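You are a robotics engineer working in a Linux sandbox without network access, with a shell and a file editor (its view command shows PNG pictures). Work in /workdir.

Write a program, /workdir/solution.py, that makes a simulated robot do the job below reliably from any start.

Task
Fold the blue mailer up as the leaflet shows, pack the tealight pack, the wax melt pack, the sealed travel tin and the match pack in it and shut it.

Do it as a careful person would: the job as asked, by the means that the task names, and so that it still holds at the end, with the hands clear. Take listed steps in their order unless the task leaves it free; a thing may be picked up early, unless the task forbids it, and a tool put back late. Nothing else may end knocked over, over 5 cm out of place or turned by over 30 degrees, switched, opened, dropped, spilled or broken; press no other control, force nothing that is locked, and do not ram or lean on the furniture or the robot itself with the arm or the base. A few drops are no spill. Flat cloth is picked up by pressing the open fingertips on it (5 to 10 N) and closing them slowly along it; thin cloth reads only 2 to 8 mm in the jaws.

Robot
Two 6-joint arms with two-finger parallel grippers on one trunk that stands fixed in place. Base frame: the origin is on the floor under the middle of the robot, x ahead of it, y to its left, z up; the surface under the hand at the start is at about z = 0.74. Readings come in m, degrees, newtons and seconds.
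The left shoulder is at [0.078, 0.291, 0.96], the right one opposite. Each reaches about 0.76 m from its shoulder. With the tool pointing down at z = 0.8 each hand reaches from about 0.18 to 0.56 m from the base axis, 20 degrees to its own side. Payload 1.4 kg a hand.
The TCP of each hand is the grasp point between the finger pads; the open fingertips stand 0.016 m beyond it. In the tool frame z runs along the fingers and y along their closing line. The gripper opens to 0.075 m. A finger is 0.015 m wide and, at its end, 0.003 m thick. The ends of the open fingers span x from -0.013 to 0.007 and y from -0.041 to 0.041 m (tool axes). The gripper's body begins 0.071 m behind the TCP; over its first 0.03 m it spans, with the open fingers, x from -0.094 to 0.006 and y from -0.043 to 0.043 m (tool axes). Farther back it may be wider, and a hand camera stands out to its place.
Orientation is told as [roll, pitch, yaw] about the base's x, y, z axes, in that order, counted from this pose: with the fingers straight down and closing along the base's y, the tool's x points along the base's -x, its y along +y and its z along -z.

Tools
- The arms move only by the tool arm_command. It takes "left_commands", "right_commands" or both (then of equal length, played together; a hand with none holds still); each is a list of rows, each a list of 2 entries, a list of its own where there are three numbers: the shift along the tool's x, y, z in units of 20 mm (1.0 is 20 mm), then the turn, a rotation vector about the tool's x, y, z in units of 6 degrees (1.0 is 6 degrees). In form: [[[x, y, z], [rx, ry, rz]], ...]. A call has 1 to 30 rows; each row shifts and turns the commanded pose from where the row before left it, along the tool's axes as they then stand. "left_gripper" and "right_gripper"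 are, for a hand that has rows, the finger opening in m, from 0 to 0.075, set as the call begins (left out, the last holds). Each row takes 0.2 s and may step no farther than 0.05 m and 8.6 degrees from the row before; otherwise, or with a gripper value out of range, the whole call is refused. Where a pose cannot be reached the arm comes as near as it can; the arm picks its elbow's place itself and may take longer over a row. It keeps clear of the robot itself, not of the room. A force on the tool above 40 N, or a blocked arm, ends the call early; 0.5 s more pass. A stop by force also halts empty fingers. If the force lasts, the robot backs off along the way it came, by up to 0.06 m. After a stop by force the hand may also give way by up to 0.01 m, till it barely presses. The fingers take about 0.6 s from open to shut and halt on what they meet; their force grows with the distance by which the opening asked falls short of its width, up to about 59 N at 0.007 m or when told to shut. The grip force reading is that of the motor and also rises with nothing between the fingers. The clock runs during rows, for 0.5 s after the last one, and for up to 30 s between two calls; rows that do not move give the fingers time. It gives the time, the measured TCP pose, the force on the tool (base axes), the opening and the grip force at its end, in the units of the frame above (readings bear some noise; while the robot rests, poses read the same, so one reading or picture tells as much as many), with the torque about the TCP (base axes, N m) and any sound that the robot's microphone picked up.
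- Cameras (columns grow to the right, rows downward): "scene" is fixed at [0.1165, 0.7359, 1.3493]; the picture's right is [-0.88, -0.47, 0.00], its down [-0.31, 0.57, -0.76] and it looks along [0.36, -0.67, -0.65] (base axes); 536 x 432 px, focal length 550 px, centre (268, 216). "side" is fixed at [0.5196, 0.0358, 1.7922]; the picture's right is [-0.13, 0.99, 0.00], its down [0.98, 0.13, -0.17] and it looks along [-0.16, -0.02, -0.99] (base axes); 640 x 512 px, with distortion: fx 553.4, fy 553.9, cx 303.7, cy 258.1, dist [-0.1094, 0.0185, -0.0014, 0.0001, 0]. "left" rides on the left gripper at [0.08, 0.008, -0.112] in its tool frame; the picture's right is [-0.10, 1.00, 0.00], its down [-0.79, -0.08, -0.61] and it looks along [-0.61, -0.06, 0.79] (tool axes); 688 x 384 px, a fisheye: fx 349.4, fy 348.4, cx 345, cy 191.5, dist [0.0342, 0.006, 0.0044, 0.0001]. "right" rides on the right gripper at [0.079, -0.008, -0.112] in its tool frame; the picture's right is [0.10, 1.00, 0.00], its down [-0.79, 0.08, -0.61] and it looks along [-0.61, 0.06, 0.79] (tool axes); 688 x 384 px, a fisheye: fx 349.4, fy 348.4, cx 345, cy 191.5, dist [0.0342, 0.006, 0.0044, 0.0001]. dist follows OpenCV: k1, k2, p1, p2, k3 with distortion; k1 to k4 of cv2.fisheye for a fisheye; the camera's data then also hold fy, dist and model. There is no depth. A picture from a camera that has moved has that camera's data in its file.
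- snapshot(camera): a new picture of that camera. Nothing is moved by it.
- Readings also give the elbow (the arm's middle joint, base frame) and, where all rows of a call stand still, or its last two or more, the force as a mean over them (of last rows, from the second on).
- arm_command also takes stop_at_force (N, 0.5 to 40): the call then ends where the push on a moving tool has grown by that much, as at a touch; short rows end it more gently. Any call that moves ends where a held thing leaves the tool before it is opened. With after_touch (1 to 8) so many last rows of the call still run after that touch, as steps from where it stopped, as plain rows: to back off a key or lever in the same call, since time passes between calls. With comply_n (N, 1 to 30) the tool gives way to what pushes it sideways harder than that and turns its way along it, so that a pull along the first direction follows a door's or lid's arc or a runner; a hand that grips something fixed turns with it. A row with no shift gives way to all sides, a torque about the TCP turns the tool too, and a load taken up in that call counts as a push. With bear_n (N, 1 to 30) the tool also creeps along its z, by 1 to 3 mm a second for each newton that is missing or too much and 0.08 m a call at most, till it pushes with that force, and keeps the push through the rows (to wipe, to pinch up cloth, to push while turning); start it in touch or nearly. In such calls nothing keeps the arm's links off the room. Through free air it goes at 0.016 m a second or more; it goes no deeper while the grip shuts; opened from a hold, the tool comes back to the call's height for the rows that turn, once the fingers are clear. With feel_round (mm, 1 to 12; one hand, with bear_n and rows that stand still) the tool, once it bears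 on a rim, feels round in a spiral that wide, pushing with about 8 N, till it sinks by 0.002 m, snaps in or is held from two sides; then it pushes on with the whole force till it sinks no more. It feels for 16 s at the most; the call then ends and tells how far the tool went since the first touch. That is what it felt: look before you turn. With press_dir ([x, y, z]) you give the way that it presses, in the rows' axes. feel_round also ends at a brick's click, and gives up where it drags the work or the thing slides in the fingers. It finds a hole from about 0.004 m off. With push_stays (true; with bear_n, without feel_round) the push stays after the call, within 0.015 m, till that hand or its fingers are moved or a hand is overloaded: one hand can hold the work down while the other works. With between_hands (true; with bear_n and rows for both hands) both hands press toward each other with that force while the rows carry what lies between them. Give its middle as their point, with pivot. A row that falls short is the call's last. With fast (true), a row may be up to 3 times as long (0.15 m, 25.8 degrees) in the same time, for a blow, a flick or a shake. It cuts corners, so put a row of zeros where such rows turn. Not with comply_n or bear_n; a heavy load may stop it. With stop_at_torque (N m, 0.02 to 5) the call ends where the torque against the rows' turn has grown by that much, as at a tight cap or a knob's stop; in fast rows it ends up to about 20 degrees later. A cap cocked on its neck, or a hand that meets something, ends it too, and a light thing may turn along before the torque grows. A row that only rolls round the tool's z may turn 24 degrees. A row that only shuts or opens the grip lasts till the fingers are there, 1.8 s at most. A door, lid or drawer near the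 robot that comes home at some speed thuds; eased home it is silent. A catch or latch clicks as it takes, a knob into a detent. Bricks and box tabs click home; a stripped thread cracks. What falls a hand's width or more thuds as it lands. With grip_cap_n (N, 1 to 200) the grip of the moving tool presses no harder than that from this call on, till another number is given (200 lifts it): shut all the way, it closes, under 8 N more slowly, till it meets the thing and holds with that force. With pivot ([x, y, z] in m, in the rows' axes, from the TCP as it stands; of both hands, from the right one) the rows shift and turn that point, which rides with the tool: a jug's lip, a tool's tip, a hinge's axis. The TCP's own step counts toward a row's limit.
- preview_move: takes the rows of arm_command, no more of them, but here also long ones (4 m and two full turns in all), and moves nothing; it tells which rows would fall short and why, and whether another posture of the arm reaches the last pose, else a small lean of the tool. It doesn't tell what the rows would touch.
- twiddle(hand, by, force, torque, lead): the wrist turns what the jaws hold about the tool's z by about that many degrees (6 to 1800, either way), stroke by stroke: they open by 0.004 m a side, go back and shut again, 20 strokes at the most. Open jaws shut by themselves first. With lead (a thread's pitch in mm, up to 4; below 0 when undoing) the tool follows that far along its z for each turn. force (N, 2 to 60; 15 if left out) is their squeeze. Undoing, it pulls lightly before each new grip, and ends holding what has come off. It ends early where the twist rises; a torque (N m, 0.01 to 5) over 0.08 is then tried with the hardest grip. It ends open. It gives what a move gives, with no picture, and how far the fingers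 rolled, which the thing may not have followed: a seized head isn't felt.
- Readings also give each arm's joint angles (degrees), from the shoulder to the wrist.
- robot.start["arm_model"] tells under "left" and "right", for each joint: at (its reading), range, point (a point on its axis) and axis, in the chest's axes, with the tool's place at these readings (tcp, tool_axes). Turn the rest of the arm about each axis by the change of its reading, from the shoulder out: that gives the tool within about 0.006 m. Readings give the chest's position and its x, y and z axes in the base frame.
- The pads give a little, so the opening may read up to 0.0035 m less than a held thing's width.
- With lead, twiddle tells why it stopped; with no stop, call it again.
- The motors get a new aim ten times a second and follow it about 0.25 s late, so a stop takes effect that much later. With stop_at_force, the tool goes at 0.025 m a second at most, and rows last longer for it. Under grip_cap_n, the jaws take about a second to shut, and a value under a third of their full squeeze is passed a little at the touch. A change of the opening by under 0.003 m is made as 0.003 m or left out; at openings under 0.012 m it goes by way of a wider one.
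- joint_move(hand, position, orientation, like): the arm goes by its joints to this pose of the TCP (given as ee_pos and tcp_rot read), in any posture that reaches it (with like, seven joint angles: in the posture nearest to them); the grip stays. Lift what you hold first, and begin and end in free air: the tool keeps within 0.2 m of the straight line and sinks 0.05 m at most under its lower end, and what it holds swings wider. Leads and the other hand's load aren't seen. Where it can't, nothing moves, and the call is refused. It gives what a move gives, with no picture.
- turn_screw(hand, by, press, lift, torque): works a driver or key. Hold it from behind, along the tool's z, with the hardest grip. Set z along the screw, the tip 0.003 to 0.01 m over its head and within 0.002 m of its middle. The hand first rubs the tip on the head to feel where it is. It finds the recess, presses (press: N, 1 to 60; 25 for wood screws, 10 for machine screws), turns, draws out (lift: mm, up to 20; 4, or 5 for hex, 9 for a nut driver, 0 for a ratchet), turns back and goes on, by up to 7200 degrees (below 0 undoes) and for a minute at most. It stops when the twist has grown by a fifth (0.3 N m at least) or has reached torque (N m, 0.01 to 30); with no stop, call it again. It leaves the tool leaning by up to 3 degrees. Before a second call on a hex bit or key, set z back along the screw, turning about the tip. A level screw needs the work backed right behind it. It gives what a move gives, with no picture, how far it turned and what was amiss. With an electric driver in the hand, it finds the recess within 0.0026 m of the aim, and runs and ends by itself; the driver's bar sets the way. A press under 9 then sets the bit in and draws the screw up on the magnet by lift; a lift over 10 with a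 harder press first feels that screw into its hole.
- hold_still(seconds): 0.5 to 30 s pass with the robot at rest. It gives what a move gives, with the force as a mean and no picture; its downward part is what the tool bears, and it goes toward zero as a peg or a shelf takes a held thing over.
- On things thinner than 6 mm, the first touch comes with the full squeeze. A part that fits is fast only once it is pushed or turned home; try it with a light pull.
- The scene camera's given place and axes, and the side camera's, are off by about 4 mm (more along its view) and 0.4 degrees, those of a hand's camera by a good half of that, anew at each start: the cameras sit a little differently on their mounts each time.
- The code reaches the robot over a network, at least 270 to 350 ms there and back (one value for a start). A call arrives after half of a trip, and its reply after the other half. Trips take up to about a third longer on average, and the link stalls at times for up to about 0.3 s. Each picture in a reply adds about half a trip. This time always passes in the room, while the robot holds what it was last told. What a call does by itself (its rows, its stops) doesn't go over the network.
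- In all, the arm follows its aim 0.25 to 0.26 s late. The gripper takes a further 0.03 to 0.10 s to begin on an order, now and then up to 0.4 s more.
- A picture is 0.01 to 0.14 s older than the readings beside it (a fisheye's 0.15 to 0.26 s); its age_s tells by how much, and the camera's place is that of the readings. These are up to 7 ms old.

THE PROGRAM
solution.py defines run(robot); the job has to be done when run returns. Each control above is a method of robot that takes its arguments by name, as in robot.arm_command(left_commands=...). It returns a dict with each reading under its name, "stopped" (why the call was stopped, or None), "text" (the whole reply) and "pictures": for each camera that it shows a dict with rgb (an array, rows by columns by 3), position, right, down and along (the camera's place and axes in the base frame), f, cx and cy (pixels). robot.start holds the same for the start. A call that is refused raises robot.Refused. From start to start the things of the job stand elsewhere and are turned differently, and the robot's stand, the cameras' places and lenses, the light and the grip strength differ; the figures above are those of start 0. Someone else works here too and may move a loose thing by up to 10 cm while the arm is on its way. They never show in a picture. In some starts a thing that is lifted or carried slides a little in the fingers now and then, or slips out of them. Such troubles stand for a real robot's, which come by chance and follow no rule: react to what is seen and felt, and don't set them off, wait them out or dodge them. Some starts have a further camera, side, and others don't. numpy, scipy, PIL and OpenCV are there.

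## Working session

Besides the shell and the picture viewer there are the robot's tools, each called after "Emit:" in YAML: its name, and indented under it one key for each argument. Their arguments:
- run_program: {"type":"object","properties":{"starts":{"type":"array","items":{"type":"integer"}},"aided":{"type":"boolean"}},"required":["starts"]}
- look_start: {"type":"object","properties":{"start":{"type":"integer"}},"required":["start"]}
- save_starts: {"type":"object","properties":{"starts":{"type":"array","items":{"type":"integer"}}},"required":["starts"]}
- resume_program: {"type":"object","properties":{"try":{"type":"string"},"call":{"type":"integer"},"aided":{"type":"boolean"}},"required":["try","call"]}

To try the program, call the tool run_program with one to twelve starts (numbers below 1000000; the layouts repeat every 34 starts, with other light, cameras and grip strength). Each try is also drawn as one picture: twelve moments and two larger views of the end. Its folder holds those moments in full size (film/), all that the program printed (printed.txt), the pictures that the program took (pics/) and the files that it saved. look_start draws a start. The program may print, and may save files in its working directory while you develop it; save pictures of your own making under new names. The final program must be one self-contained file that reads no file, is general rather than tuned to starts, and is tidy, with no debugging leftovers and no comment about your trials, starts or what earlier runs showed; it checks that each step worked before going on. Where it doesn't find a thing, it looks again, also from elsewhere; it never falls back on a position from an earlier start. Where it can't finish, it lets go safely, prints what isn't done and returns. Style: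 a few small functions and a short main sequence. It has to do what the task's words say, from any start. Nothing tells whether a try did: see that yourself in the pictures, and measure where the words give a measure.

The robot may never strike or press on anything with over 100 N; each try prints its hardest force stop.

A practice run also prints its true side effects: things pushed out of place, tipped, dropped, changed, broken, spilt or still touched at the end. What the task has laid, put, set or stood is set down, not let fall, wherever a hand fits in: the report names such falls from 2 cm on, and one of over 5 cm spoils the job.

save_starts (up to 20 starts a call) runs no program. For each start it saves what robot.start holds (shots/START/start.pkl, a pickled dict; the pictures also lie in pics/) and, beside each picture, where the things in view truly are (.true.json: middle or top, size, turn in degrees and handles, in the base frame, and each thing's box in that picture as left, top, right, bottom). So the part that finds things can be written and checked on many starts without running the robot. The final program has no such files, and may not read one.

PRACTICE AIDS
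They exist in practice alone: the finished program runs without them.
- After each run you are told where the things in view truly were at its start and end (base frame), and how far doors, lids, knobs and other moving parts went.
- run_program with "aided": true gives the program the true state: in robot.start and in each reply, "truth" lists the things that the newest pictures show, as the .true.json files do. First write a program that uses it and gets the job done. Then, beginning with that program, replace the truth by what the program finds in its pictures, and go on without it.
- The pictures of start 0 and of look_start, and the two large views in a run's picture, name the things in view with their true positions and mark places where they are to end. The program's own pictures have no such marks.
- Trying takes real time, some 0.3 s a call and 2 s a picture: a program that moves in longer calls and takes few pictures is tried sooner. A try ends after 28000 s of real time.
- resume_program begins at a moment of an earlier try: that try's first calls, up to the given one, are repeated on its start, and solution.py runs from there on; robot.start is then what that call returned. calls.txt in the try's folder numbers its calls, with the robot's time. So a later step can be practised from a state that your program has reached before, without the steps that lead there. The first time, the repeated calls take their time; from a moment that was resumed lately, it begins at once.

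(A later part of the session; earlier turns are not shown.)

```bash
cd /workdir; cat src/items.py src/turn.py src/walls.py src/main.py
```

```text
from fold import *

SIDE = {'tealight pack': 'L', 'wax melt pack': 'L', TIN: 'R', 'match pack': 'R'}
LOOKOUTS = (0.33, 0.27, 12), (0.48, 0.27, 0), (0.33, 0.42, 15), (0.26, 0.16, 20), (0.5, 0.4, -5), (0.45, 0.1, 5)
SOFT_GRIP = 12


def note_items(job, views, names, limit=0.04):
    """Notes where those of the items lie that show clearly. Gives their names."""
    pics, seen = [view(job.belief.x) for _, view in views], []
    for name in names:
        fits = [fit for pic in pics for fit in find_item(pic, name)]
        if fits and min(fit[0] for fit in fits) < limit:
            job.items[name] = min(fits, key=lambda fit: fit[0])[1]
            seen.append(name)
    return seen


def seek_items(job, names):
    """Looks for the items from one lookout after another."""
    missing = list(names)
    for x, y, pitch in LOOKOUTS:
        sides = sorted({SIDE[name] for name in missing})
        job.rig.move(**{s: pose([x, -SIGN[s] * y, 0.98], turn(Y, pitch) @ DOWN) for s in sides}, grip={s: 75 for s in sides}, **TRAVEL)
        for side in sides:
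            seen = note_items(job, [job.rig.view(NAME[side])], [name for name in missing if SIDE[name] == side])
            missing = [name for name in missing if name not in seen]
        if not missing:
            return
    seen = note_items(job, [job.rig.view(camera) for camera in (*job.rig.fixed, 'left', 'right')], missing, 0.07)
    if len(seen) < len(missing):
        raise Failed('the %s is nowhere to be seen' % next(name for name in missing if name not in seen))


def grasp_of(job, name, place, upright=False):
    """The plainest pose, with the width between the jaws, in which a hand can close round an item; or None."""
    side, (length, width, _) = SIDE[name], ITEMS[name]
    skews = (0, 30, -30, 60, -60, 90) if name == TIN else (0,) if upright else (0, 15, -15, 28, -28) + (90, 75, 105) * (length < 60)
    leans = [(0, 0)] if upright else [(a, b) for a in (0, -12, 12, -24, 24, -36, -45) for b in (0, -9, 9)]
    options = [(skew, *lean) for skew in skews for lean in leans]
    for skew, lean, tilt in sorted(options, key=lambda o: abs(o[1]) + 3 * abs(o[2]) + (name != TIN) * 1.5 * min(abs(o[0]), 10 + abs(o[0] - 90))):
        spin = (SIGN[side] * np.degrees(place[2] * (name != TIN)) + 30 * (name == TIN) + skew + 60) % 180 - 60
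        R = turn(Z, SIGN[side] * spin) @ turn(Y, lean) @ turn(X, tilt) @ DOWN
        T = pose(np.array([*place[:2], TABLE + 0.011 + 0.0004 * abs(tilt)]) - 0.008 * R[:, 2], R)
        if all(job.rig.hands[side].reaches(pose(-back * R[:, 2]) @ T) for back in (0, 0.07)):
            return T, length if skew > 60 else width / np.cos(np.radians(skew * (name != TIN)))


def come_over(job, name, upright):
    """Brings a hand over an item till its camera shows it lying under the jaws. Gives the grasp."""
    side = SIDE[name]
    for _ in range(6):
        before = job.items[name]
        grasp = grasp_of(job, name, before, upright)
        if grasp is None:
            return None
        hover = grasp[0] @ pose(-0.07 * Z)
        job.rig.move(**{side: over(job, side, hover)}, grip={side: 75}, **TRAVEL)
        if not note_items(job, [job.rig.view(NAME[side])], [name], 0.05):
            seek_items(job, [name])
        elif np.linalg.norm(job.items[name][:2] - before[:2]) < 0.02:
            return grasp_of(job, name, job.items[name], upright)
    raise Failed('the %s does not come into view under the hand' % name)


def over(job, side, T, height=0.13):
    """A way to T that keeps the fingertips high over the table till they are above it."""
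    now = job.rig.hands[side].true()
    if apart(now, T)[0] < 0.05:
        return [T]
    return [raised(A, max(0, TABLE + height - A[2, 3]) * 1000) for A in (now, T) if A[2, 3] < TABLE + height - 0.01] + [T]


def pick(job, name, upright=False):
    """Takes an item with a light grip. Gives its pose in the hand, or None if it is not held."""
    side, grasp = SIDE[name], come_over(job, name, upright)
    if grasp is None:
        return None
    T, width = grasp
    job.rig.move(**{side: [T @ pose(-0.03 * Z), T]}, grip={side: min(75, width + 26)}, step=0.015, wait=1)
    job.rig.move(**{side: T}, grip={side: 0}, grip_cap_n=SOFT_GRIP, wait=7)
    held = np.linalg.inv(job.rig.hands[side].true()) @ lying(job.items[name])
    held[1, 3] = -0.0105 * held[1, 2]
    if holds(job, name):
        return held
    job.rig.move(**{side: T}, grip={side: 75}, grip_cap_n=200, wait=2)
    job.rig.move(**{side: T @ pose(-0.07 * Z)})


def holds(job, name):
    return ITEMS[name][1] - 6 < job.rig.hands[SIDE[name]].opening() < 62


def set_down(job, name, T):
    """Lowers the held item till it stands, and opens the jaws a little."""
    side = SIDE[name]
    job.rig.move(**{side: [raised(T, 8), (T, -2.5 * Z, T[:3, 3])]}, step=0.008, wait=1)
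    job.rig.move(**{side: T}, grip={side: min(75, max(job.rig.hands[side].opening(), ITEMS[name][1] - 2) + 9)}, grip_cap_n=200, wait=3)


def footprint(name, place):
    return apply(lying(place), item_points(name))[::2, :2]


def gap(points, others):
    return np.linalg.norm(points[:, None] - others[None], axis=2).min()


def free_spots(job, name, busy):
    """Places for an item, clear of the busy points and of the other items, the handiest first."""
    room, side = job.room, -SIGN[SIDE[name]]
    edge = room.left if side > 0 else room.right
    others = np.vstack([footprint(other, place) for other, place in job.items.items() if other != name])
    spots = [np.array([x, edge - side * inward, yaw]) for x in np.arange(max(0.27, room.near + 0.045), 0.6, 0.02)
             for inward in np.arange(0, 0.16, 0.02) for yaw in (0, 0.5, -0.5, 1.0, -1.0, 1.57)]
    for spot in sorted(spots, key=lambda p: np.hypot(p[0] - 0.43, p[1] - room.middle - side * 0.33) + 0.02 * abs(p[2])):
        outline = footprint(name, spot)
        if gap(outline, others) > 0.035 and not in_the_way(outline, busy) and grasp_of(job, name, spot, True):
            yield spot


def in_the_way(outline, busy):
    return (np.linalg.norm(outline[:, None] - busy[None, :, :2], axis=2) < busy[:, 2]).any()


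def put_aside(job, name, busy):
    """Moves an item to a free spot on its side of the table."""
    side = SIDE[name]
    if next(free_spots(job, name, busy), None) is None:
        return
    held = pick(job, name)
    if held is None:
        return
    hand = job.rig.hands[side]
    start = hand.true()
    goals = (lying(spot + [0, 0, half]) @ np.linalg.inv(held) for spot in free_spots(job, name, busy) for half in (0, np.pi))
    goal = next((T for T in goals if -60 < spin_of(side, T) < 120 and hand.reaches(T) and hand.reaches(raised(T, 30))), start)
    job.rig.move(**{side: [raised(start, 30), raised(goal, 30)]}, step=0.02, deg=7)
    if holds(job, name):
        job.items[name] = place_of(goal @ held)
        set_down(job, name, goal)
    job.rig.move(**{side: goal @ pose(-0.07 * Z)}, grip_cap_n=200)
    job.rig.send({}, grip={side: 75}, wait=2)
    if not note_items(job, [job.rig.view(NAME[side])], [name], 0.05):
        seek_items(job, [name])


def spin_of(side, T):
    """How far a hand's camera is turned from the robot toward that hand's own side."""
    return SIGN[side] * np.degrees(np.arctan2(-T[0, 1], T[1, 1]))


def place_of(T):
    return np.array([T[0, 3], T[1, 3], np.arctan2(T[1, 0], T[0, 0])])


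def clear_table(job, busy):
    """Puts aside the items that lie in the way; busy holds discs (x, y, radius)."""
    for _ in range(3):
        for name in sorted(ITEMS, key=lambda name: -abs(job.items[name][1])):
            if in_the_way(footprint(name, job.items[name]), busy):
                put_aside(job, name, busy)
                job.rig.move(**{SIDE[name]: over(job, SIDE[name], PARK[SIDE[name]])}, **TRAVEL)
from items import *

SHOULDER = {'L': np.array([0.078, 0.291, TABLE]), 'R': np.array([0.078, -0.291, TABLE])}
POSTURES = (0, 0.06, 0.87, 0, 0, 0), (0.06, 0, 0.84, 30, -15, -20), (-0.03, 0.12, 0.83, 40, 0, 20), \
    (0.03, 0.02, 0.85, 10, -25, 60), (-0.04, 0, 0.86, 0, 5, 90), (0.05, 0.12, 0.82, 15, -10, 40)
EAR_FRONT, EAR_BACK, TUCK_SIDE, NOTCH = ((150, -64), (1, -1)), ((150, 64), (1, 1)), ((84, 231), (4, 3)), ((0, -111), (0, -1))


class Room:
    """Where there is room to work, judged from how the things lie at the start."""

    def __init__(self, place, items):
        rim, spots = apply(lying(place), RIM_POINT), np.array(list(items.values()))
        self.near, self.far = min(rim[:, 0].min(), spots[:, 0].min() - 0.02), rim[:, 0].max() + 0.008
        self.left, self.right = max(0.305, spots[:, 1].max()), min(-0.305, spots[:, 1].min())
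        self.middle = np.clip((self.left + self.right) / 2, -0.04, 0.04)
        lid_left = np.cos(place[2]) > 0
        self.sideways = np.array([min(0.45, self.far - 0.219), self.middle + (-0.06 if lid_left else 0.06), np.radians(-8 if lid_left else -172)])
        self.facing = np.array([0.42, self.middle, -np.pi / 2])


def find_mailer(job):
    for x, y in ((0.28, 0.33), (0.25, 0.15), (0.3, 0.45)):
        job.rig.move(**{s: pose([x, -SIGN[s] * y, 0.95], turn(Z, SIGN[s] * 100 * y) @ DOWN) for s in 'LR'}, grip=dict(L=75, R=75), **TRAVEL)
        views = [job.rig.view(camera) for camera in (*job.rig.fixed, 'left', 'right')]
        place = find_blank([view(job.belief.x) for _, view in views])
        if place is not None:
            job.belief.reset('place', place, (0.015, 0.015, 0.06))
            job.belief.update(views[:-2])
            return
    raise Failed('the mailer is nowhere to be seen')


def calibrate(job, side):
    """Learns an arm's errors from pictures of the flat blank."""
    hand, s = job.rig.hands[side], -SIGN[side]
    x, y, _ = job.belief.get('place')
    for dx, dy, z, lean, pitch, spin in POSTURES:
        T = pose([np.clip(x, 0.38, 0.45) + dx, np.clip(y, -0.07, 0.07) + s * dy, z], turn(X, -s * lean) @ turn(Y, pitch) @ turn(Z, -s * spin) @ DOWN)
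        if hand.reaches(T):
            job.rig.move(**{side: T}, wait=1, **TRAVEL)
            pic = job.rig.robot.snapshot(camera=hand.name)['pictures'][hand.name]
            shift = None if hand.shift.any() else hand.tip_shift(pic)
            hand.shift = hand.shift if shift is None else shift
            job.belief.update([(hand.name, hand.view(pic))], (24, 12, 6, 3, 2))
    job.rig.move(**{side: PARK[side]}, **TRAVEL)


def survey(job):
    find_mailer(job)
    for side in 'LR':
        calibrate(job, side)
    seek_items(job, ITEMS)
    job.room = Room(job.belief.get('place'), job.items)


def route(job, goal):
    """Places on the mailer's way to goal that keep it off the leaflet's stand."""
    start = job.belief.get('place')
    change = goal - start
    change[2] = (change[2] + np.pi) % (2 * np.pi) - np.pi
    frames = frames_of(np.eye(4), job.belief.angles())[RIM_PANEL]
    rim = np.einsum('nij,nj->ni', frames[:, :3, :3], RIM_POINT) + frames[:, :3, 3]
    way = [start + s * change for s in np.linspace(0, 1, 2 + int(max(abs(change / (0.015, 0.015, 0.08)))))]
    return [start] + [place - X * max(0, apply(lying(place), rim[rim[:, 2] < 0.06])[:, 0].max() - job.room.far) for place in way[1:]]


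def work_space(job, turning=False):
    """Discs (x, y, radius) that the mailer and the fingers will sweep."""
    room = job.room
    discs = [(*room.facing[:2], 0.2)] + [(room.facing[0] + dx, room.middle + dy, 0.06) for dx in (-0.03, 0.03) for dy in (-0.21, 0.21)]
    if turning:
        way = route(job, room.sideways)
        discs += [(*p[:2], 0.008) for place in way[1:] for p in apply(lying(place), RIM_POINT[::2])]
        discs += [(*place[:2], 0.19) for place in way] + [(*apply(lying(room.sideways), (0, 0.27, 0))[:2], 0.06)]
        discs += [(*(room.sideways + s * (room.facing - room.sideways))[:2], 0.235) for s in (0, 0.3, 0.6)]
    return np.array(discs)


def finger_at(side, P):
    """A hand with its closed fingertips at P, leant as the reach asks."""
    out = (P - SHOULDER[side]) * (1, 1, 0)
    R = turn(np.cross(Z, out), -np.interp(np.linalg.norm(out), (0.4, 0.62), (0, 40))) @ turn(Z, SIGN[side] * 80) @ DOWN
    return pose(P - R @ TIP, R)


def nook_pairs(place):
    """Pairs of opposite inside corners of the blank, as (point, way out) for the left and the right hand."""
    for first, second in ((EAR_FRONT, EAR_BACK), (EAR_FRONT, TUCK_SIDE), (NOTCH, TUCK_SIDE)):
        for s in (1, -1):
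            pair = [(np.array([side * x, y, 0]) / 1000, unit([side * u, v, 0])) for side, ((x, y), (u, v)) in ((s, first), (-s, second))]
            yield dict(zip('RL', sorted(pair, key=lambda nook: apply(lying(place), nook[0])[1])))


def leads(job, nooks, way):
    """How many places of the way the fingertips can lead the blank through in these corners."""
    for k, place in enumerate(way):
        tips = {side: apply(lying(place), nooks[side][0]) for side in 'LR'}
        if tips['L'][1] < tips['R'][1] + 0.08 or not all(
                P[0] > job.room.near + 0.005 and job.rig.hands[side].reaches(finger_at(side, P)) for side, P in tips.items()):
            return k
    return len(way)


def lead_blank(job, nooks, goal):
    """Sets a fingertip in each of two corners of the blank and leads it over the table toward goal."""
    def spots(place, out=0.0, up=0.0, squeeze=0.0, down=0.0):
        tips = {side: apply(lying(place), point + out * way_out + up * Z) for side, (point, way_out) in nooks.items()}
        return {side: (finger_at(side, P), squeeze * unit(tips[OTHER[side]] - P) - down * Z, P) for side, P in tips.items()}

    def go(stages, **options):
        job.rig.move(**{side: [stage[side] for stage in stages] for side in 'LR'}, **options)
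    before = job.belief.get('place')
    go([spots(before, 0.014, 0.06)], grip=dict(L=0, R=0), **TRAVEL)
    job.look(0.006)
    way = route(job, goal)
    way = way[:leads(job, nooks, way)]
    if len(way) > 1:
        go([spots(way[0], 0.014, 0.02), spots(way[0], 0.014), spots(way[0], 0.012, 0, 0, 4), spots(way[0], 0, 0, 3.5, 4)], step=0.01)
        go([spots(place, 0, 0, 3.5, 4) for place in way[1:]], step=0.01, wait=1)
        go([spots(way[-1], 0.003, 0, 0, 2), spots(way[-1], 0.012, 0.006), spots(way[-1], 0.014, 0.06)], step=0.015)
        job.belief.reset('place', way[-1], (0.008, 0.008, 0.06))
        job.look()


def turn_blank(job):
    """Lays the flat blank with its lid to one side, where both hands can get at its walls."""
    goal = job.room.sideways
    for _ in range(7):
        way = route(job, goal)
        if (abs(way[-1] - way[0]) < (0.012, 0.025, 0.11)).all():
            return
        lead_blank(job, max(nook_pairs(way[0]), key=lambda nooks: leads(job, nooks, way)), goal)
    raise Failed('the blank does not turn')


def lay_out(job):
    clear_table(job, work_space(job, True))
    turn_blank(job)
from turn import *


def crack_lid(job, push):
    """Lifts the flat lid by a finger's friction on the tuck flap's edge, till its crease keeps a slight bend."""
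    arc = Arc(job, 'lid', (0, 283, 1), aim(-90, 0, 14), panel='tuck', pad=14, tuck=6)
    edge = np.array([0, 283.0, 0])
    job.work([job.spot(edge + (0, 12, 50), arc.axes, arc.pad)], grip=28, **TRAVEL)
    job.hold((0, 100), aim(-90, -5, -12))
    job.work([job.spot(edge + out * Y, arc.axes, arc.pad, (0, -inward, -down)) for out, inward, down in ((10, 0, 0), (9, 0, 4), (0, 1, 4), (0, push, 3))], step=0.008)
    job.work([arc.spot(a, min(a / 20, 1) * 1.2, push) for a in (6, 12, 18, 24, 30)], step=0.008, wait=1)
    job.work([arc.spot(18, 1, push - 1), arc.spot(8, 0, push / 2), arc.spot(6), arc.spot(6, shift=(0, 25, 10))], step=0.008)
    job.let_go(30)
    job.expect(5, lid=7, tuck=2)
    job.look()


def lid_gapes(job):
    return job.on_panel('tuck', (0, 283, 0))[2] > 10


def push_back_wall(job):
    """Slides the closed fingers in under the lid and pushes the back wall over."""
    job.hold((0, -10), aim(-90, -5, -38), above=30)
    rod, bend = aim(-90, 0, 45), job.angle('lid')
    job.work([job.spot((0, y, z), rod) for y, z in ((313, 28), (293, 3), (273, 3), (265, 33))], grip=0, step=0.015)
    way = [(10, 'tuck', 271, 10), (30, 'tuck', 271, 15), (50, 'tuck', 268, 18), (62, 'lid', 215, 15), (72, 'lid', 160, 9), (80, 'back', 106, 0)]
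    job.work([Arc(job, 'back', (0, y, -2), aim(-90, 0, 50), panel, lid=bend + give, tuck=3).spot(a, 120 / (y - 59)) for a, panel, y, give in way], step=0.015)
    arc = Arc(job, 'back', (0, 106, -2), lambda a: aim(-90, 0, np.interp(a, (100, 150), (50, 35))))
    job.sweep(arc, 80, 135, 3)
    job.sweep(arc, 135, 150, 7)
    job.work([arc.spot(a, max(0, (a - 100) / 10)) for a in (135, 120, 100, 85)] + [job.spot((0, 200, 70), rod)], step=0.015)
    job.let_go(30)
    job.help([job.spot((30, -190, 70), aim(-90, 0, -40))], **TRAVEL)
    job.expect(25, back=80)
    job.expect(8, lid=-5, bearL=-12, bearR=-12)
    job.look(0.006)


def raise_back(job):
    job.sides(*(('L', 1) if np.cos(job.room.sideways[2]) > 0 else ('R', -1)))
    for push in (7, 9, 6, 11):
        if not lid_gapes(job):
            crack_lid(job, push)
    if not lid_gapes(job):
        raise Failed('the lid does not lift')
    push_back_wall(job)
    if job.angle('back') < 60:
        raise Failed('the back wall does not stand')


def tipped(job, degrees, above=0):
    """A hand that straddles the tuck flap while the mailer is tipped about its back crease."""
    crease = np.array([0, 59.0, 0])
    point = crease + turn(X, -degrees) @ (job.on_panel('tuck', (0, 255, 1)) + above * Z - crease)
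    return job.spot(point, turn(X, -degrees * 0.6) @ aim(-90, -40, 0))


def slip_under_front(job, rod):
    """Tips the mailer backward by its lid, lays the closed fingers under the front wall and lowers it onto them."""
    job.help([job.spot((0, 170, 260), aim(-90, -40, 10)), tipped(job, 0, 60)], grip=45, **TRAVEL)
    job.help([tipped(job, a) for a in (0, 10, 20, 30, 38)], step=0.015)
    job.work([job.spot((68, y, z), rod) for y, z in ((-149, 43), (-129, 3), (-104, 3))], grip=0, deg=8)
    job.help([tipped(job, a) for a in (30, 20, 10, 4)] + [tipped(job, 4, 60)], step=0.015)
    job.help([job.spot((-40, 40, 265), aim(-90, -35, 0)), job.spot((-50, 0, 200), aim(-105, -25, -5))], grip=0, **TRAVEL)
    job.expect(8, front=15)
    job.doubt(8, 'back', 'lid')


def raise_front(job):
    job.sides(job.helper, job.mirror)
    rod = aim(-90, 0, -45)
    slip_under_front(job, rod)
    job.hold((-20, 22), aim(-105, -12, -6), 18, above=90)
    arc = Arc(job, 'front', (68, -105, -2), lambda a: aim(-90, np.interp(a, (20, 80), (0, 16)), np.interp(a, (100, 150), (-45, -42))))
    job.sweep(arc, 10, 130, 5, stride=30)
    job.sweep(arc, 130, 147, 6, 2)
    job.work([arc.spot(a, max(0, (a - 100) / 10)) for a in (135, 120, 100, 85)] + [job.spot((60, -170, 70), rod)], step=0.015)
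    job.let_go(90)
    job.expect(25, front=80)
    job.expect(8, fearL=-8, fearR=-8)
    job.look()
    if job.angle('front') < 60:
        raise Failed('the front wall does not stand')


def carry(job, goal):
    """Drags the pinched mailer to a new place."""
    T, _, P = job.holding
    way = route(job, goal)
    moves = [lying(place) @ np.linalg.inv(job.belief.place()) for place in way]
    job.holding = moves[-1] @ T, np.zeros(3), apply(moves[-1], P)
    job.help([raised(move @ T, 8) for move in moves] + [job.holding], step=0.015)
    job.belief.reset('place', way[-1], (0.006, 0.006, 0.05))


def face_robot(job):
    """Turns the mailer so that its front wall is toward the robot."""
    job.rig.move(**{job.worker: PARK[job.worker]}, **TRAVEL)
    job.pinch((-10, -58, 25), aim(-90, -8, 0))
    carry(job, job.room.facing)
    job.let_go(60, grip=40)
    job.expect(8, front=82)
    job.look()
from walls import *

STEPS = survey, lay_out, raise_back, raise_front, face_robot


def run(robot):
    job = Job(Rig(robot))
    for k, step in enumerate(STEPS):
        try:
            step(job)
        except (Failed, robot.Refused) as why:
            job.withdraw()
            print('Stopped: %s. Not done: %s.' % (why, ', '.join(s.__name__.replace('_', ' ') for s in STEPS[k:])))
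            return
    job.park()
```

```bash
cd /workdir; cat src/dev.py tools/mk.sh tools/logs.py; cat old/exp/steps.py old/exp/lid.py; grep -n "def heel" -A14 old/src_051/fold.py
```

```text
from main import *
import pickle, time, sys, traceback, glob
np.set_printoptions(precision=4, suppress=True, linewidth=200)
SHORT = {'front wall': 'front', 'back wall': 'back', 'lid': 'lid', 'tuck flap': 'tuck'}
for _s, _n in (('L', 'left'), ('R', 'right')):
    for _k, _v in {'front ear': 'fear', 'back ear': 'bear', 'outer wall': 'outer', 'wall top': 'top', 'inner wall': 'inner', 'lid wing': 'wing'}.items():
        SHORT[_n + ' ' + _k] = _v + _s
class DEV:
    n = 0; calls = 0; truth = {}; fresh = {}; seen = {}; job = None; file = None; matched = 0; stop = None; resume = None; start = None
def caller():
    f, o = sys._getframe(1), []
    while f:
        n = f.f_code.co_name
        if n not in ('work', 'help', 'move', 'send', 'play', 'run', 'dev_run', 'go', '<listcomp>', '<lambda>', 'view', 'arm_command', 'snapshot', 'look', 'joint_move', 'odd') and not n.startswith('dev_'):
            o.append(n)
        f = f.f_back
        if len(o) == 2 or f is None or f.f_code.co_name == 'dev_run': break
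    return '/'.join(o[::-1])
def log(*a):
    print('%6.1f c%d' % (DEV.job.rig.last['clock'] if DEV.job else 0, DEV.calls), *a, file=DEV.file, flush=True)
class Spy:
    def __init__(s, robot): s.robot, s.start, s.Refused = robot, robot.start, robot.Refused
    def odd(s, r):
        DEV.calls += 1
        odd = [l for l in r['text'].split('\n') if not l.startswith(('clock', 'left_', 'right_', 'chest', 'stopped')) and 'joints allow' not in l]
        if odd or r['stopped']: log('!!', caller(), r['stopped'] or '', *odd)
        return r
    def arm_command(s, **k): return s.odd(s.robot.arm_command(**k))
    def joint_move(s, **k): log('joint_move'); return s.odd(s.robot.joint_move(**k))
    def hold_still(s, **k): return s.odd(s.robot.hold_still(**k))
    def snapshot(s, camera):
        r = s.robot.snapshot(camera=camera); DEV.n += 1; DEV.calls += 1
        now = {t['name']: t for t in r.get('truth') or []}; DEV.truth.update(now); DEV.fresh.update(now)
        pic, rig = r['pictures'][camera], DEV.job.rig
        hand = next((h for h in rig.hands.values() if h.name == camera), None)
        p = hand.view(pic)(rig.belief.x) if hand else pic
        pickle.dump(dict(tag=caller(), cam=camera, pic=dict(p, rgb=cv2.imencode('.png', pic['rgb'][..., ::-1], [cv2.IMWRITE_PNG_COMPRESSION, 1])[1]), raw={k: v for k, v in pic.items() if k != 'rgb'},
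                         q=hand and hand.bent(camera_pose(pic) @ np.linalg.inv(hand.mount)), truth=r.get('truth'), true={h: H.true() for h, H in rig.hands.items()},
                         w={h: H.reading('grip_width') for h, H in rig.hands.items()}, x=rig.belief.x.copy(), cov=rig.belief.cov.copy(), clock=rig.last['clock']), open('log_%03d.pkl' % DEV.n, 'wb'))
        return r
def true_angles(T): return {SHORT[k[12:]]: t['now'] for k, t in T.items() if k[12:] in SHORT and 'now' in t}
def versus(job, everything=False):
    B, T = job.belief, DEV.fresh; DEV.fresh = {}; A, p = true_angles(T), B.get('place')
    o = 'at %.0f %.0f %.0f' % (p[0] * 1000, p[1] * 1000, np.degrees(p[2]))
    if 'blue mailer' in T:
        m = T['blue mailer']; o += ' err %.0f %.0f %.0f' % (*(p[:2] - m['centre'][:2]) * 1000, (np.degrees(p[2]) - m['yaw'] + 180) % 360 - 180) + (' TILT%s' % m['tilt'] if m['tilt'] > 1 else '')
    for f, v in B.angles().items():
        t = A.get(f, v)
        if abs(t - v) > 4 or abs(t - DEV.seen.get(f, 0)) > 2.5 or (everything and abs(t) > 2):
            o += ' %s=%.0f(%s)' % (f, v, '%.0f' % t if f in A else '?'); DEV.seen[f] = t
    return o
def wrap(owner, name, after):
    plain = owner[name] if isinstance(owner, dict) else getattr(owner, name)
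    def dev_hook(*a, **k):
        t = time.process_time(); r = plain(*a, **k); after(r, time.process_time() - t, *a, **k); return r
    if isinstance(owner, dict): owner[name] = dev_hook
    else: setattr(owner, name, dev_hook)
def dev_update(r, t, B, views, *a):
    DEV.matched = r
    if caller().split('/')[-1] in ('calibrate', 'find_mailer'): log('#%d' % DEV.n, caller(), 'n%d ag%.2f' % (r, B.agreement(views)), versus(DEV.job))
def dev_look(r, t, job, *a, **k): log('#%d LOOK' % DEV.n, caller(), 'n%d ag%.2f' % (DEV.matched, job.belief.agreement(r)), versus(job), '%.1fs' % t)
def dev_move(r, t, rig, **k):
    job, o = DEV.job, ''
    for h in 'LR':
        if h in k:
            p, F = job.feel(h); g = k[h][-1] if isinstance(k[h], list) else k[h]; g = g[0] if isinstance(g, tuple) else g
            e = np.linalg.inv(job.frame())[:3, :3] @ (apply(rig.hands[h].true(), TIP) - apply(g, TIP)) * 1000
            o += ' | %s %.0f %.0f %.0f e %.0f %.0f %.0f F %.1f %.1f %.1f w%.1f' % (h, *p, *e, *F, rig.hands[h].opening())
    log(' ', caller(), o)
def dev_note(r, t, job, views, names, *a):
    o = ''
    for n in names:
        T = DEV.fresh.get(n); p = job.items.get(n)
        o += ' | %s ' % n[:6] + ('%.0f %.0f %.0f' % (p[0] * 1000, p[1] * 1000, np.degrees(p[2])) if n in r else 'unseen')
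        if T: o += ' err %.0f %.0f %.0f' % (*(p[:2] - T['centre'][:2]) * 1000, (np.degrees(p[2]) - T['yaw'] + 90) % 180 - 90) if n in r else ' (in view at %s)' % T['centre']
    DEV.fresh = {}; log('#%d ITEM' % DEV.n, caller(), o)
def dev_felt(r, t, arc, near): log('    felt %s %.0f>%.1f T%.1f' % (arc.crease, near, *r))
wrap(Belief, 'update', dev_update); wrap(Job, 'look', dev_look); wrap(Rig, 'move', dev_move); wrap(globals(), 'note_items', dev_note); wrap(Arc, 'felt', dev_felt)
def peek(job, tag='', cams=('scene', 'left', 'right')):
    for c in cams: job.rig.view(c)
    o = versus(job, True); log('#%d PEEK' % DEV.n, tag, o); return o
def save_state(job, k):
    rig = job.rig
    pickle.dump(dict(k=k, clock=rig.last['clock'], calls=DEV.calls, x=rig.belief.x, cov=rig.belief.cov, fixed=rig.fixed, job={a: b for a, b in job.__dict__.items() if a not in ('rig', 'belief', 'room')}, room=job.room and job.room.__dict__,
                     ee=rig.last['left_ee_pos'] + rig.last['right_ee_pos'] if isinstance(rig.last['left_ee_pos'], list) else list(rig.last['left_ee_pos']) + list(rig.last['right_ee_pos']),
                     H={h: (H.cmd, H.mount, H.shift, H.kin.__dict__) for h, H in rig.hands.items()}), open('state_%s_c%d.pkl' % (k, DEV.calls), 'wb'))
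def load_state(robot):
    ee = np.r_[robot.start['left_ee_pos'], robot.start['right_ee_pos']]
    S = min((pickle.load(open(f, 'rb')) for f in glob.glob('/workdir/runs/%s*/state_*_c*.pkl' % (DEV.resume or ''))), key=lambda S: abs(S['clock'] - robot.start['clock']) * 0.002 + abs(ee - S['ee']).sum())
    rig = Rig.__new__(Rig); rig.robot, rig.last, rig.belief, rig.fixed, rig.clicks, rig.hands = robot, robot.start, Belief(), S['fixed'], 0, {}
    rig.belief.x, rig.belief.cov = S['x'], S['cov']
    for h, (cmd, mount, shift, kin) in S['H'].items():
        H = rig.hands[h] = Hand.__new__(Hand); H.rig, H.name, H.cmd, H.mount, H.shift = rig, NAME[h], cmd, mount, shift
        H.kin = Kin.__new__(Kin); H.kin.__dict__.update(kin)
    job = Job(rig); job.__dict__.update(S['job']); job.room = Room.__new__(Room); job.room.__dict__.update(S['room']); DEV.calls = S['calls']
    print('resumed before', S['k'], 'clock', S['clock'], robot.start['clock'], 'ee off %.4f' % abs(ee - S['ee']).max())
    return job, [s.__name__ for s in STEPS].index(S['k'])
def dev_run(robot):
    DEV.file = open('log.txt', 'w'); robot = Spy(robot)
    job, first = load_state(robot) if robot.start['clock'] > 1 else (Job(Rig(robot)), 0)
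    DEV.job = job
    for step in STEPS[first:]:
        if step.__name__ != 'survey': save_state(job, step.__name__)
        log('=====', step.__name__)
        try:
            step(job)
        except (Failed, robot.Refused) as why:
            log('FAILED', why); print('FAILED in', step.__name__, 'at', job.rig.last['clock'], why); print(peek(job, 'failed')); return
        except Exception:
            print(traceback.format_exc()[-900:]); log(traceback.format_exc()); return
        if step.__name__ == DEV.stop: break
    if step is not STEPS[-1]: save_state(job, STEPS[STEPS.index(step) + 1].__name__)
    else: save_state(job, 'end')
    print('END', job.rig.last['clock'], peek(job, 'end'))
    if step is STEPS[-1]: job.park()
run = dev_run
#!/bin/bash
# usage: mk.sh [dev ['python lines']]  -> concatenates the sources into solution.py
cd /workdir; : > solution.py
for f in base blank see rig fold items turn walls sides pack lid main $1; do [ -f src/$f.py ] && { grep -v '^from [a-z0-9_]* import \*' src/$f.py >> solution.py; echo >> solution.py; }; done
[ -n "$2" ] && echo "$2" >> solution.py
python3 - <<'P'
import re
s=re.sub(r'\n{4,}','\n\n\n',open('solution.py').read()).rstrip()+'\n'
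open('solution.py','w').write(s); compile(s,'solution.py','exec')
P
import sys,glob,pickle; sys.path.insert(0,'/workdir/src'); sys.path.insert(0,'/workdir/tools')
from base import *
from mont import mont
def folder(run): return sorted(glob.glob('/workdir/runs/%s*'%('' if run=='-' else '%03d_'%int(run))))[-1]
def entry(run,i):
    L=pickle.load(open(folder(run)+'/log_%03d.pkl'%i,'rb'))
    if L['pic']['rgb'].ndim<3: L['pic']['rgb']=cv2.imdecode(L['pic']['rgb'],1)[...,::-1].copy()
    return L
if __name__=='__main__':
    # logs.py cols scale RUN:i,j RUN:k-l ...
    a=sys.argv; ims=[];lab=[]
    for spec in a[3:]:
        run,idx=spec.split(':')
        for part in idx.split(','):
            r=[int(v) for v in part.split('-')]
            for i in range(r[0],r[-1]+1):
                L=entry(run,i); ims.append(L['pic']['rgb'][...,::-1]); lab.append(f"{run}:{i} {L['tag'].split('/')[-1]}")
    mont(ims,int(a[1]),'/workdir/view/a.png',float(a[2]),lab)
from fold import *


def crack(job, arc, height, push):
    """Lifts a flat panel by a finger's friction on its edge, till the crease keeps a slight bend."""
    edge, out = arc.at(0) * (1, 1, 0), unit(arc.outward(0) * (1, 1, 0))
    job.work([job.spot(edge + 12 * out + 50 * Z, arc.axes, arc.pad)], grip=2 * abs(arc.pad), step=0.03, deg=8)
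    job.work([job.spot(edge + gap * out, arc.axes, arc.pad, -inward * out - down * Z) for gap, inward, down in ((9, 0, 0), (8, 0, 4), (0, 1, 4), (0, push, 3))], step=0.008)
    say(job, 'in', arc.pad, True)
    job.work([arc.spot(a, min(a / 20, 1) * 200 / arc.radius, push) for a in np.linspace(0, height, 6)[1:]], step=0.008, wait=1)
    say(job, 'top %.1f %.1f' % arc.felt(height), arc.pad, True)
    peek(job, 'top')
    job.work([arc.spot(height - 12, 1, push - 1), arc.spot(height - 22, 0, push / 2), arc.spot(height - 24), arc.spot(height - 24, shift=20 * out)], step=0.008)
    job.expect(**{arc.crease: height - 21})
    peek(job, 'rest')


def crack_lid(job):
    job.hold((0, 100), aim(-90, -5, -12))
    crack(job, Arc(job, 'lid', (0, 283, 1), aim(-90, 0, 14), panel='tuck', pad=14, tuck=6), 30, 7)
    job.let_go(30)


def raise_back(job):
    job.hold((0, -10), aim(-90, -5, -38), above=30)
    rod, bend = aim(-90, 0, 45), job.angle('lid')
    under = np.array([0, 268, 3.0])
    job.work([job.spot(under + shift, rod) for shift in ((0, 45, 25), (0, 25, 0), (0, 5, 0), (0, -3, 30))], grip=0, step=0.015)
    way = [(10, 'tuck', 271, 10), (30, 'tuck', 271, 15), (50, 'tuck', 268, 18), (62, 'lid', 215, 15), (72, 'lid', 160, 9), (80, 'back', 106, 0)]
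    job.work([Arc(job, 'back', (0, y, -2), aim(-90, 0, 50), panel, lid=bend + give, tuck=3).spot(a, 120 / (y - 59)) for a, panel, y, give in way], step=0.015)
    job.expect(back=80)
    peek(job, 'slid')
    arc = Arc(job, 'back', (0, 106, -2), lambda a: aim(-90, 0, np.interp(a, (100, 150), (50, 35))))
    job.sweep(arc, 80, 135, 3)
    peek(job, 'pushed')
    job.sweep(arc, 135, 150, 7)
    peek(job, 'pushed', ('scene', 'left', 'right'))
    job.work([arc.spot(a, max(0, (a - 100) / 10)) for a in (135, 120, 100, 85)] + [job.spot((0, 200, 70), rod)], step=0.015)
    job.expect(back=85, lid=-10)
    peek(job, 'rest')


def tipped(job, degrees, axes, shift=(0, 0, 0)):
    """A hand that straddles the tuck flap while the mailer is tipped about its back crease."""
    crease = np.array([0, 59.0, 0])
    point = crease + turn(X, -degrees) @ (job.on_panel('tuck', (0, 255, 1)) + shift - crease)
    return job.spot(point, turn(X, -degrees * 0.6) @ axes)


def slip_under(job, point, rod, outward, axes):
    """Tips the mailer backward, lays the working hand's closed fingers at point and lowers the mailer onto them."""
    job.help([tipped(job, 0, axes, 60 * Z)], grip=45, step=0.03, deg=8)
    job.help([tipped(job, a, axes) for a in (0, 10, 20, 30, 38)], step=0.015)
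    peek(job, 'tipped')
    job.work([job.spot(point + 45 * outward + 40 * Z, rod), job.spot(point + 25 * outward, rod), job.spot(point, rod)], grip=0, step=0.02, deg=8)
    job.help([tipped(job, a, axes) for a in (30, 20, 10, 4)] + [tipped(job, 4, axes, 60 * Z)], step=0.015)
    peek(job, 'lowered')


def raise_front(job):
    rod = aim(-90, 0, -45)
    slip_under(job, np.array([45, -104, 3.0]), rod, -Y, aim(-90, -40, 0))
    job.expect(front=17)
    job.help([job.spot((-60, 40, 255), aim(-90, -45, 0)), job.spot((-90, 0, 200), aim(-90, -45, -5))], grip=0, step=0.03)
    job.hold((-45, 22), aim(-90, -25, -10), 18, above=100)
    peek(job, 'held')
    arc = Arc(job, 'front', (45, -105, -2), lambda a: aim(-90, np.interp(a, (20, 80), (0, 8)), np.interp(a, (100, 150), (-45, -42))))
    job.sweep(arc, 10, 130, 5, stride=30)
    peek(job, 'pushed')
    job.sweep(arc, 130, 147, 6, 2)
    peek(job, 'pushed', ('scene', 'left', 'right'))
    job.work([arc.spot(a, max(0, (a - 100) / 10)) for a in (135, 120, 100, 85)] + [job.spot((45, -140, 70), rod)], step=0.015)
    job.expect(front=85)
    peek(job, 'rest')


GRASP = (-50, -58, 25), aim(-90, -30, 0)


def carry(job, place):
    """Drags the pinched mailer to a new place (x, y, yaw)."""
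    start, (T, _, P) = job.belief.get('place').copy(), job.holding
    back, way = np.linalg.inv(job.belief.place()), []
    for s in np.linspace(0, 1, 13):
        job.belief.reset('place', start + s * (place - start), (0.003, 0.003, 0.03))
        move = job.belief.place() @ back
        way.append(pose(0.008 * Z) @ move @ T)
    job.holding = move @ T, np.zeros(3), apply(move, P)
    job.help(way + [job.holding], step=0.015)


def fold_ear(job, ear):
    if ear == 'fear':
        arc = Arc(job, ear, (132, -72, -5), aim(90, 32, 0))
    else:
        arc = Arc(job, ear, (134, 74, -5), lambda a: aim(*(np.interp(a, (10, 60, 100), v) for v in ((0, 30, 90), (43, 40, 36), (-10, -30, -20)))), back=86)
    start = -50 if ear == 'bear' else -25
    job.work([arc.spot(start, shift=(45, 0, 50)), arc.spot(start)], grip=0, step=0.03, deg=8)
    peek(job, 'ready')
    job.sweep(arc, start, 145, 2, stride=60)
    peek(job, 'pushed', ('scene', NAME[job.worker]))
    job.work([arc.spot(a) for a in (120, 90, 60)] + [arc.spot(60, shift=(45, 0, 50))], step=0.02)
    job.expect(**{ear: 82})
    peek(job, 'rest')


def right_back(job):
    """Stands the back wall up again by pressing its ear down."""
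    axes = aim(90, 22, -15)
    top = job.on_panel('bear', (135, 104, 1))
    low = job.on_panel('bear', (135, 104, 1), back=93)
    job.work([job.spot(top + (30, 0, 50), axes), job.spot(top + 15 * Z, axes)], grip=0, step=0.03, deg=8)
    job.work([job.spot(top, axes), job.spot(low, axes, force=-2.5 * Z)], step=0.008, wait=1)
    say(job, 'pressed'); peek(job, 'pressed', (NAME[job.worker], 'scene'))
    job.work([job.spot(top + 15 * Z, axes), job.spot(top + (30, 0, 50), axes)], step=0.015)
    peek(job, 'rest', (NAME[job.worker], 'scene'))


def fold_side(job):
    cam, width = (NAME[job.worker],), 46

    def finger(x, z, lean, pad=0, force=(0, 0)):
        return job.spot((x, -15, z), aim(0, lean, np.interp(lean, (0, 30, 45), (-28, -25, 0))), pad, (force[0], 0, force[1]))

    def under(outer, roll, reach, *rest):
        return finger(*job.on_panel('inner', (reach, 0, -2), outer=outer, top=roll, inner=roll)[::2], *rest)
    job.work([finger(265, 50, 45)], grip=0, step=0.03, deg=8)
    job.heel(12)
    job.holding, held = None, job.holding
    job.work([finger(240, 10, 45), finger(185, 10, 45)], step=0.02)
    job.holding = held
    job.bear(16)
    job.work([under(20, 4, 192, 45, 0, (-2, 1.5)), under(40, 7, 192, 45, 0, (-2, 1.5))], step=0.015)
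    job.work([under(*stage, width / 2, force) for *stage, force in ((55, 10, 194, 42, (-2, 1)), (80, 14, 194, 35, (-2, 0)), (90, 25, 192, 30, (-2, -1)), (90, 37, 190, 28, (-1, -2)))], grip=width, step=0.015)
    say(job, 'up', width / 2, True)
    job.work([finger(x, z, lean, width / 2, (0, -3)) for x, z, lean in ((55, 63, 28), (53, 50, 15))], step=0.008)
    say(job, 'over', width / 2, True)
    job.work([finger(x, z, lean, width / 2, (0, -3)) for x, z, lean in ((52, 38, 5), (52, 30, 0))], step=0.008)
    say(job, 'down', width / 2, True)
    job.work([finger(79, 24, 0, 0, (0, -2))], grip=32, step=0.004)
    job.work([finger(80, 14, 0, 0, (0, -4))], step=0.006)
    say(job, 'w28', 14, True)
    job.work([finger(88, 12, 0)], grip=0, wait=4)
    say(job, 'shut'); peek(job, 'shut', cam)
    for w, down in ((7, 18), (7, 26), (8.5, 20)):
        job.work([finger(90, 16, 0)], grip=w, wait=1)
        say(job, 'eased %.1f' % job.rig.hands[job.worker].reading('finger_force')); peek(job, 'eased', cam)
        job.work([finger(90, 12, 0, 0, (0, -down))], step=0.008, wait=1)
        text = job.rig.last['text']
        say(job, 'pushed %.1f' % job.rig.hands[job.worker].reading('finger_force')); peek(job, 'pushed', cam)
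        if 'click' in text:
            break
    job.work([finger(90, 12, 0)], step=0.008)
    job.rig.send({}, grip={job.worker: 0.035}, wait=2)
    job.work([finger(90, 80, 0), finger(120, 110, 10)])
    peek(job, 'rest', cam)


def swap(job):
    """The working hand takes over the front wall, and the other hand becomes the worker."""
    job.let_go(70, grip=40)
    job.help([job.spot((-170, -40, 110), aim(-60, -30, 0))], step=0.03, deg=8)
    job.sides(job.helper)
    peek(job, 'free')
    job.pinch(*GRASP)
    job.bear(10)


def raise_walls(job):
    """With the lid to the robot's left or right: stands the back and front walls up and turns the lid away."""
    near_lid, mirror = ('L', 1) if np.cos(job.belief.get('place')[2]) > 0 else ('R', -1)
    job.sides(near_lid, mirror)
    crack_lid(job)
    raise_back(job)
    job.let_go(30)
    job.help([job.spot((30, -190, 70), aim(-90, 0, -40))], step=0.03)
    job.work([job.spot((0, 160, 250), aim(-90, -40, 10))], step=0.03, deg=8)
    job.sides(job.helper, mirror)
    raise_front(job)
    job.rig.move(**{job.worker: PARK[job.worker]}, step=0.04)
    job.let_go(90)
    job.pinch(*GRASP)
    yaw = job.belief.get('place')[2]
    carry(job, np.array([0.42, 0, yaw + (-np.pi / 2 - yaw + np.pi) % (2 * np.pi) - np.pi]))
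    job.bear(10)
from steps import *

LEAN = 70


def clamp_lid(job):
    """The helping hand takes the lid and its flat wing from the side."""
    axes = aim(-90, -LEAN, 0)
    job.help([job.spot(job.on_panel('lid', (-67, 150, 1)) - 85 * axes[:, 2], axes)], grip=50, step=0.03, deg=8)
    job.look('clamp', moved=0.008)
    job.help([job.spot(job.on_panel('lid', (-67, 150, 1)), axes)], step=0.02)
    job.expect(lid=0)
    job.holding, job.braced = job.spot(job.on_panel('lid', (-67, 150, 1)), axes), True
    job.help([job.holding], grip=0, wait=3)
    job.bear(7)


def swing(job, flap, point, axes, force, end, pad=31, stride=20):
    """Sweeps a flap of the lid round with the front finger."""
    arc = Arc(job, flap, point, axes, pad=pad)
    job.work([arc.spot(-38, shift=(60, 0, 15))], grip=62, step=0.03, deg=8)
    job.look('ready')
    arc = Arc(job, flap, point, axes, pad=pad)
    job.work([arc.spot(-38), arc.spot(-20)], step=0.02)
    job.sweep(arc, -15, end, force, stride=stride)
    return arc


def release(job, arc, start, rest):
    job.work([arc.spot(start)], grip=62, wait=1)
    job.work([arc.spot(a) for a in np.linspace(start, rest - 12, 4)[1:]] + [arc.spot(rest - 12, shift=-70 * arc.axes[:, 2])], step=0.015)
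    job.expect(10, **{arc.crease: rest})
    job.look('rest')


def fold_tuck(job):
    release(job, swing(job, 'tuck', (35, 270, -1), aim(90, 58, 0), 5, 110, (6, 31), 15), 100, 62)


def fold_wing(job):
    """Sweeps a wing round and squeezes it onto the lid."""
    axes = aim(90, LEAN, 0)
    arc = swing(job, 'wing', (118, 164, -2), axes, 3.5, 130)
    job.work([job.spot(arc.at(132) * (1, 0, 1) + (0, 57, 0), axes)], grip=0, wait=3)
    say(job, 'squeezed', 0, True)
    release(job, arc, 135, 90)


def take_tuck(job):
    """The working hand takes the tuck flap, and the hand that held the lid becomes the worker."""
    clamp, job.holding = job.holding[0], None
    job.sides(job.helper)
    axes = turn(X, job.angle('tuck')) @ aim(-90, -40, 0)
    point = job.on_panel('tuck', (15, 250, 1))
    job.help([job.spot(point - 70 * axes[:, 2] - side * X, axes) for side in (100, 0)], grip=36, step=0.03, deg=8)
    job.help([job.spot(point, axes)], step=0.015)
    job.help([job.spot(point, axes)], grip=0, wait=3)
    job.work([clamp], grip=62, wait=2)
    job.work([clamp @ pose(-0.085 * Z)], step=0.02)
    job.holding = job.spot(point, axes)
    job.bear(7)


def fold_flaps(job):
    clamp_lid(job)
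    fold_tuck(job); save_state(job.rig)
    fold_wing(job)
    take_tuck(job); say(job, 'taken', 0, True)
    fold_wing(job)
    T, job.holding, job.braced = job.holding[0], None, False
    job.help([T], step=0.012)
    job.help([T], grip=36, wait=2)
    job.help([T @ pose(-0.07 * Z), job.spot((-200, -40, 170), aim(-60, -30, 0))], step=0.02, deg=8)


def shut_lid(job):
    axes, width = aim(90, 35, 0), 45

    def wedge(lid, tuck, back=0, down=0, above=0):
        front = job.on_panel('tuck', (0, 268, -1), lid=lid, tuck=tuck)
        return job.spot(front + above * Z, turn(X, max(0, lid + tuck / 2 - 90)) @ axes, (4, width / 2), (0, back, -down))

    def top(lid, down=0, above=0):
        return job.spot(job.on_panel('lid', (0, 195, -1), lid=lid) + above * Z, axes, (4, -32), -down * Z)

    def tell(tag):
        say(job, tag, (4, width / 2)); peek(job, tag, ('scene', NAME[job.worker]))
    job.work([job.spot((150, 50, 215), axes), wedge(job.angle('lid'), job.angle('tuck'), above=28)], grip=width, step=0.03, deg=8)
    job.look('over')
    lid, tuck = job.angle('lid'), job.angle('tuck')
    job.work([wedge(lid, tuck, above=10), wedge(lid, tuck, 0, 1), wedge(lid + 5, 85, 0, 4), wedge(15, 108, 1.5, 5)], step=0.008)
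    tell('folded')
    for stage in ((30, 110, 1, 4.5), (45, 110, 0, 3.5), (56, 110, 0, 3), (64, 110, 0, 3), (71, 108, 0, 3)):
        job.work([wedge(*stage)], step=0.006)
        tell('down')
    job.work([top(72, 3)], grip=64, step=0.008)
    tell('open')
    job.work([top(80, 3), top(90, 4), top(90, 12)], step=0.008, wait=10)
    tell('pressed')
    job.work([top(90), top(80), top(60), top(60, 0, 80)], step=0.008, wait=5)
    tell('off')
127:    def heel(self, degrees):
128-        """Lifts the pinched mailer's +x side, about the far end of its other side flap."""
129-        M, foot = self.frame(), np.array([-0.2, 0, 0])
130-        R = turn(Y, -degrees)
131-        self.help([self.holding[0], M @ pose(foot - R @ foot, R) @ np.linalg.inv(M) @ self.holding[0]], step=0.012)
132-
133-    def let_go(self, above=70, grip=None):
134-        T, self.holding = self.holding[0], None
135-        if grip:
136-            self.help([T], grip=grip, wait=2)
137-        self.help([T, pose(above / 1000 * Z) @ T], step=0.015)
138-
139-    def sweep(self, arc, start, end, across, along=0.0, stride=20):
140-        """Turns a panel along an arc, pushing as hard as it proves to need. Gives the angle reached."""
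141-        aimed = reached = start
```

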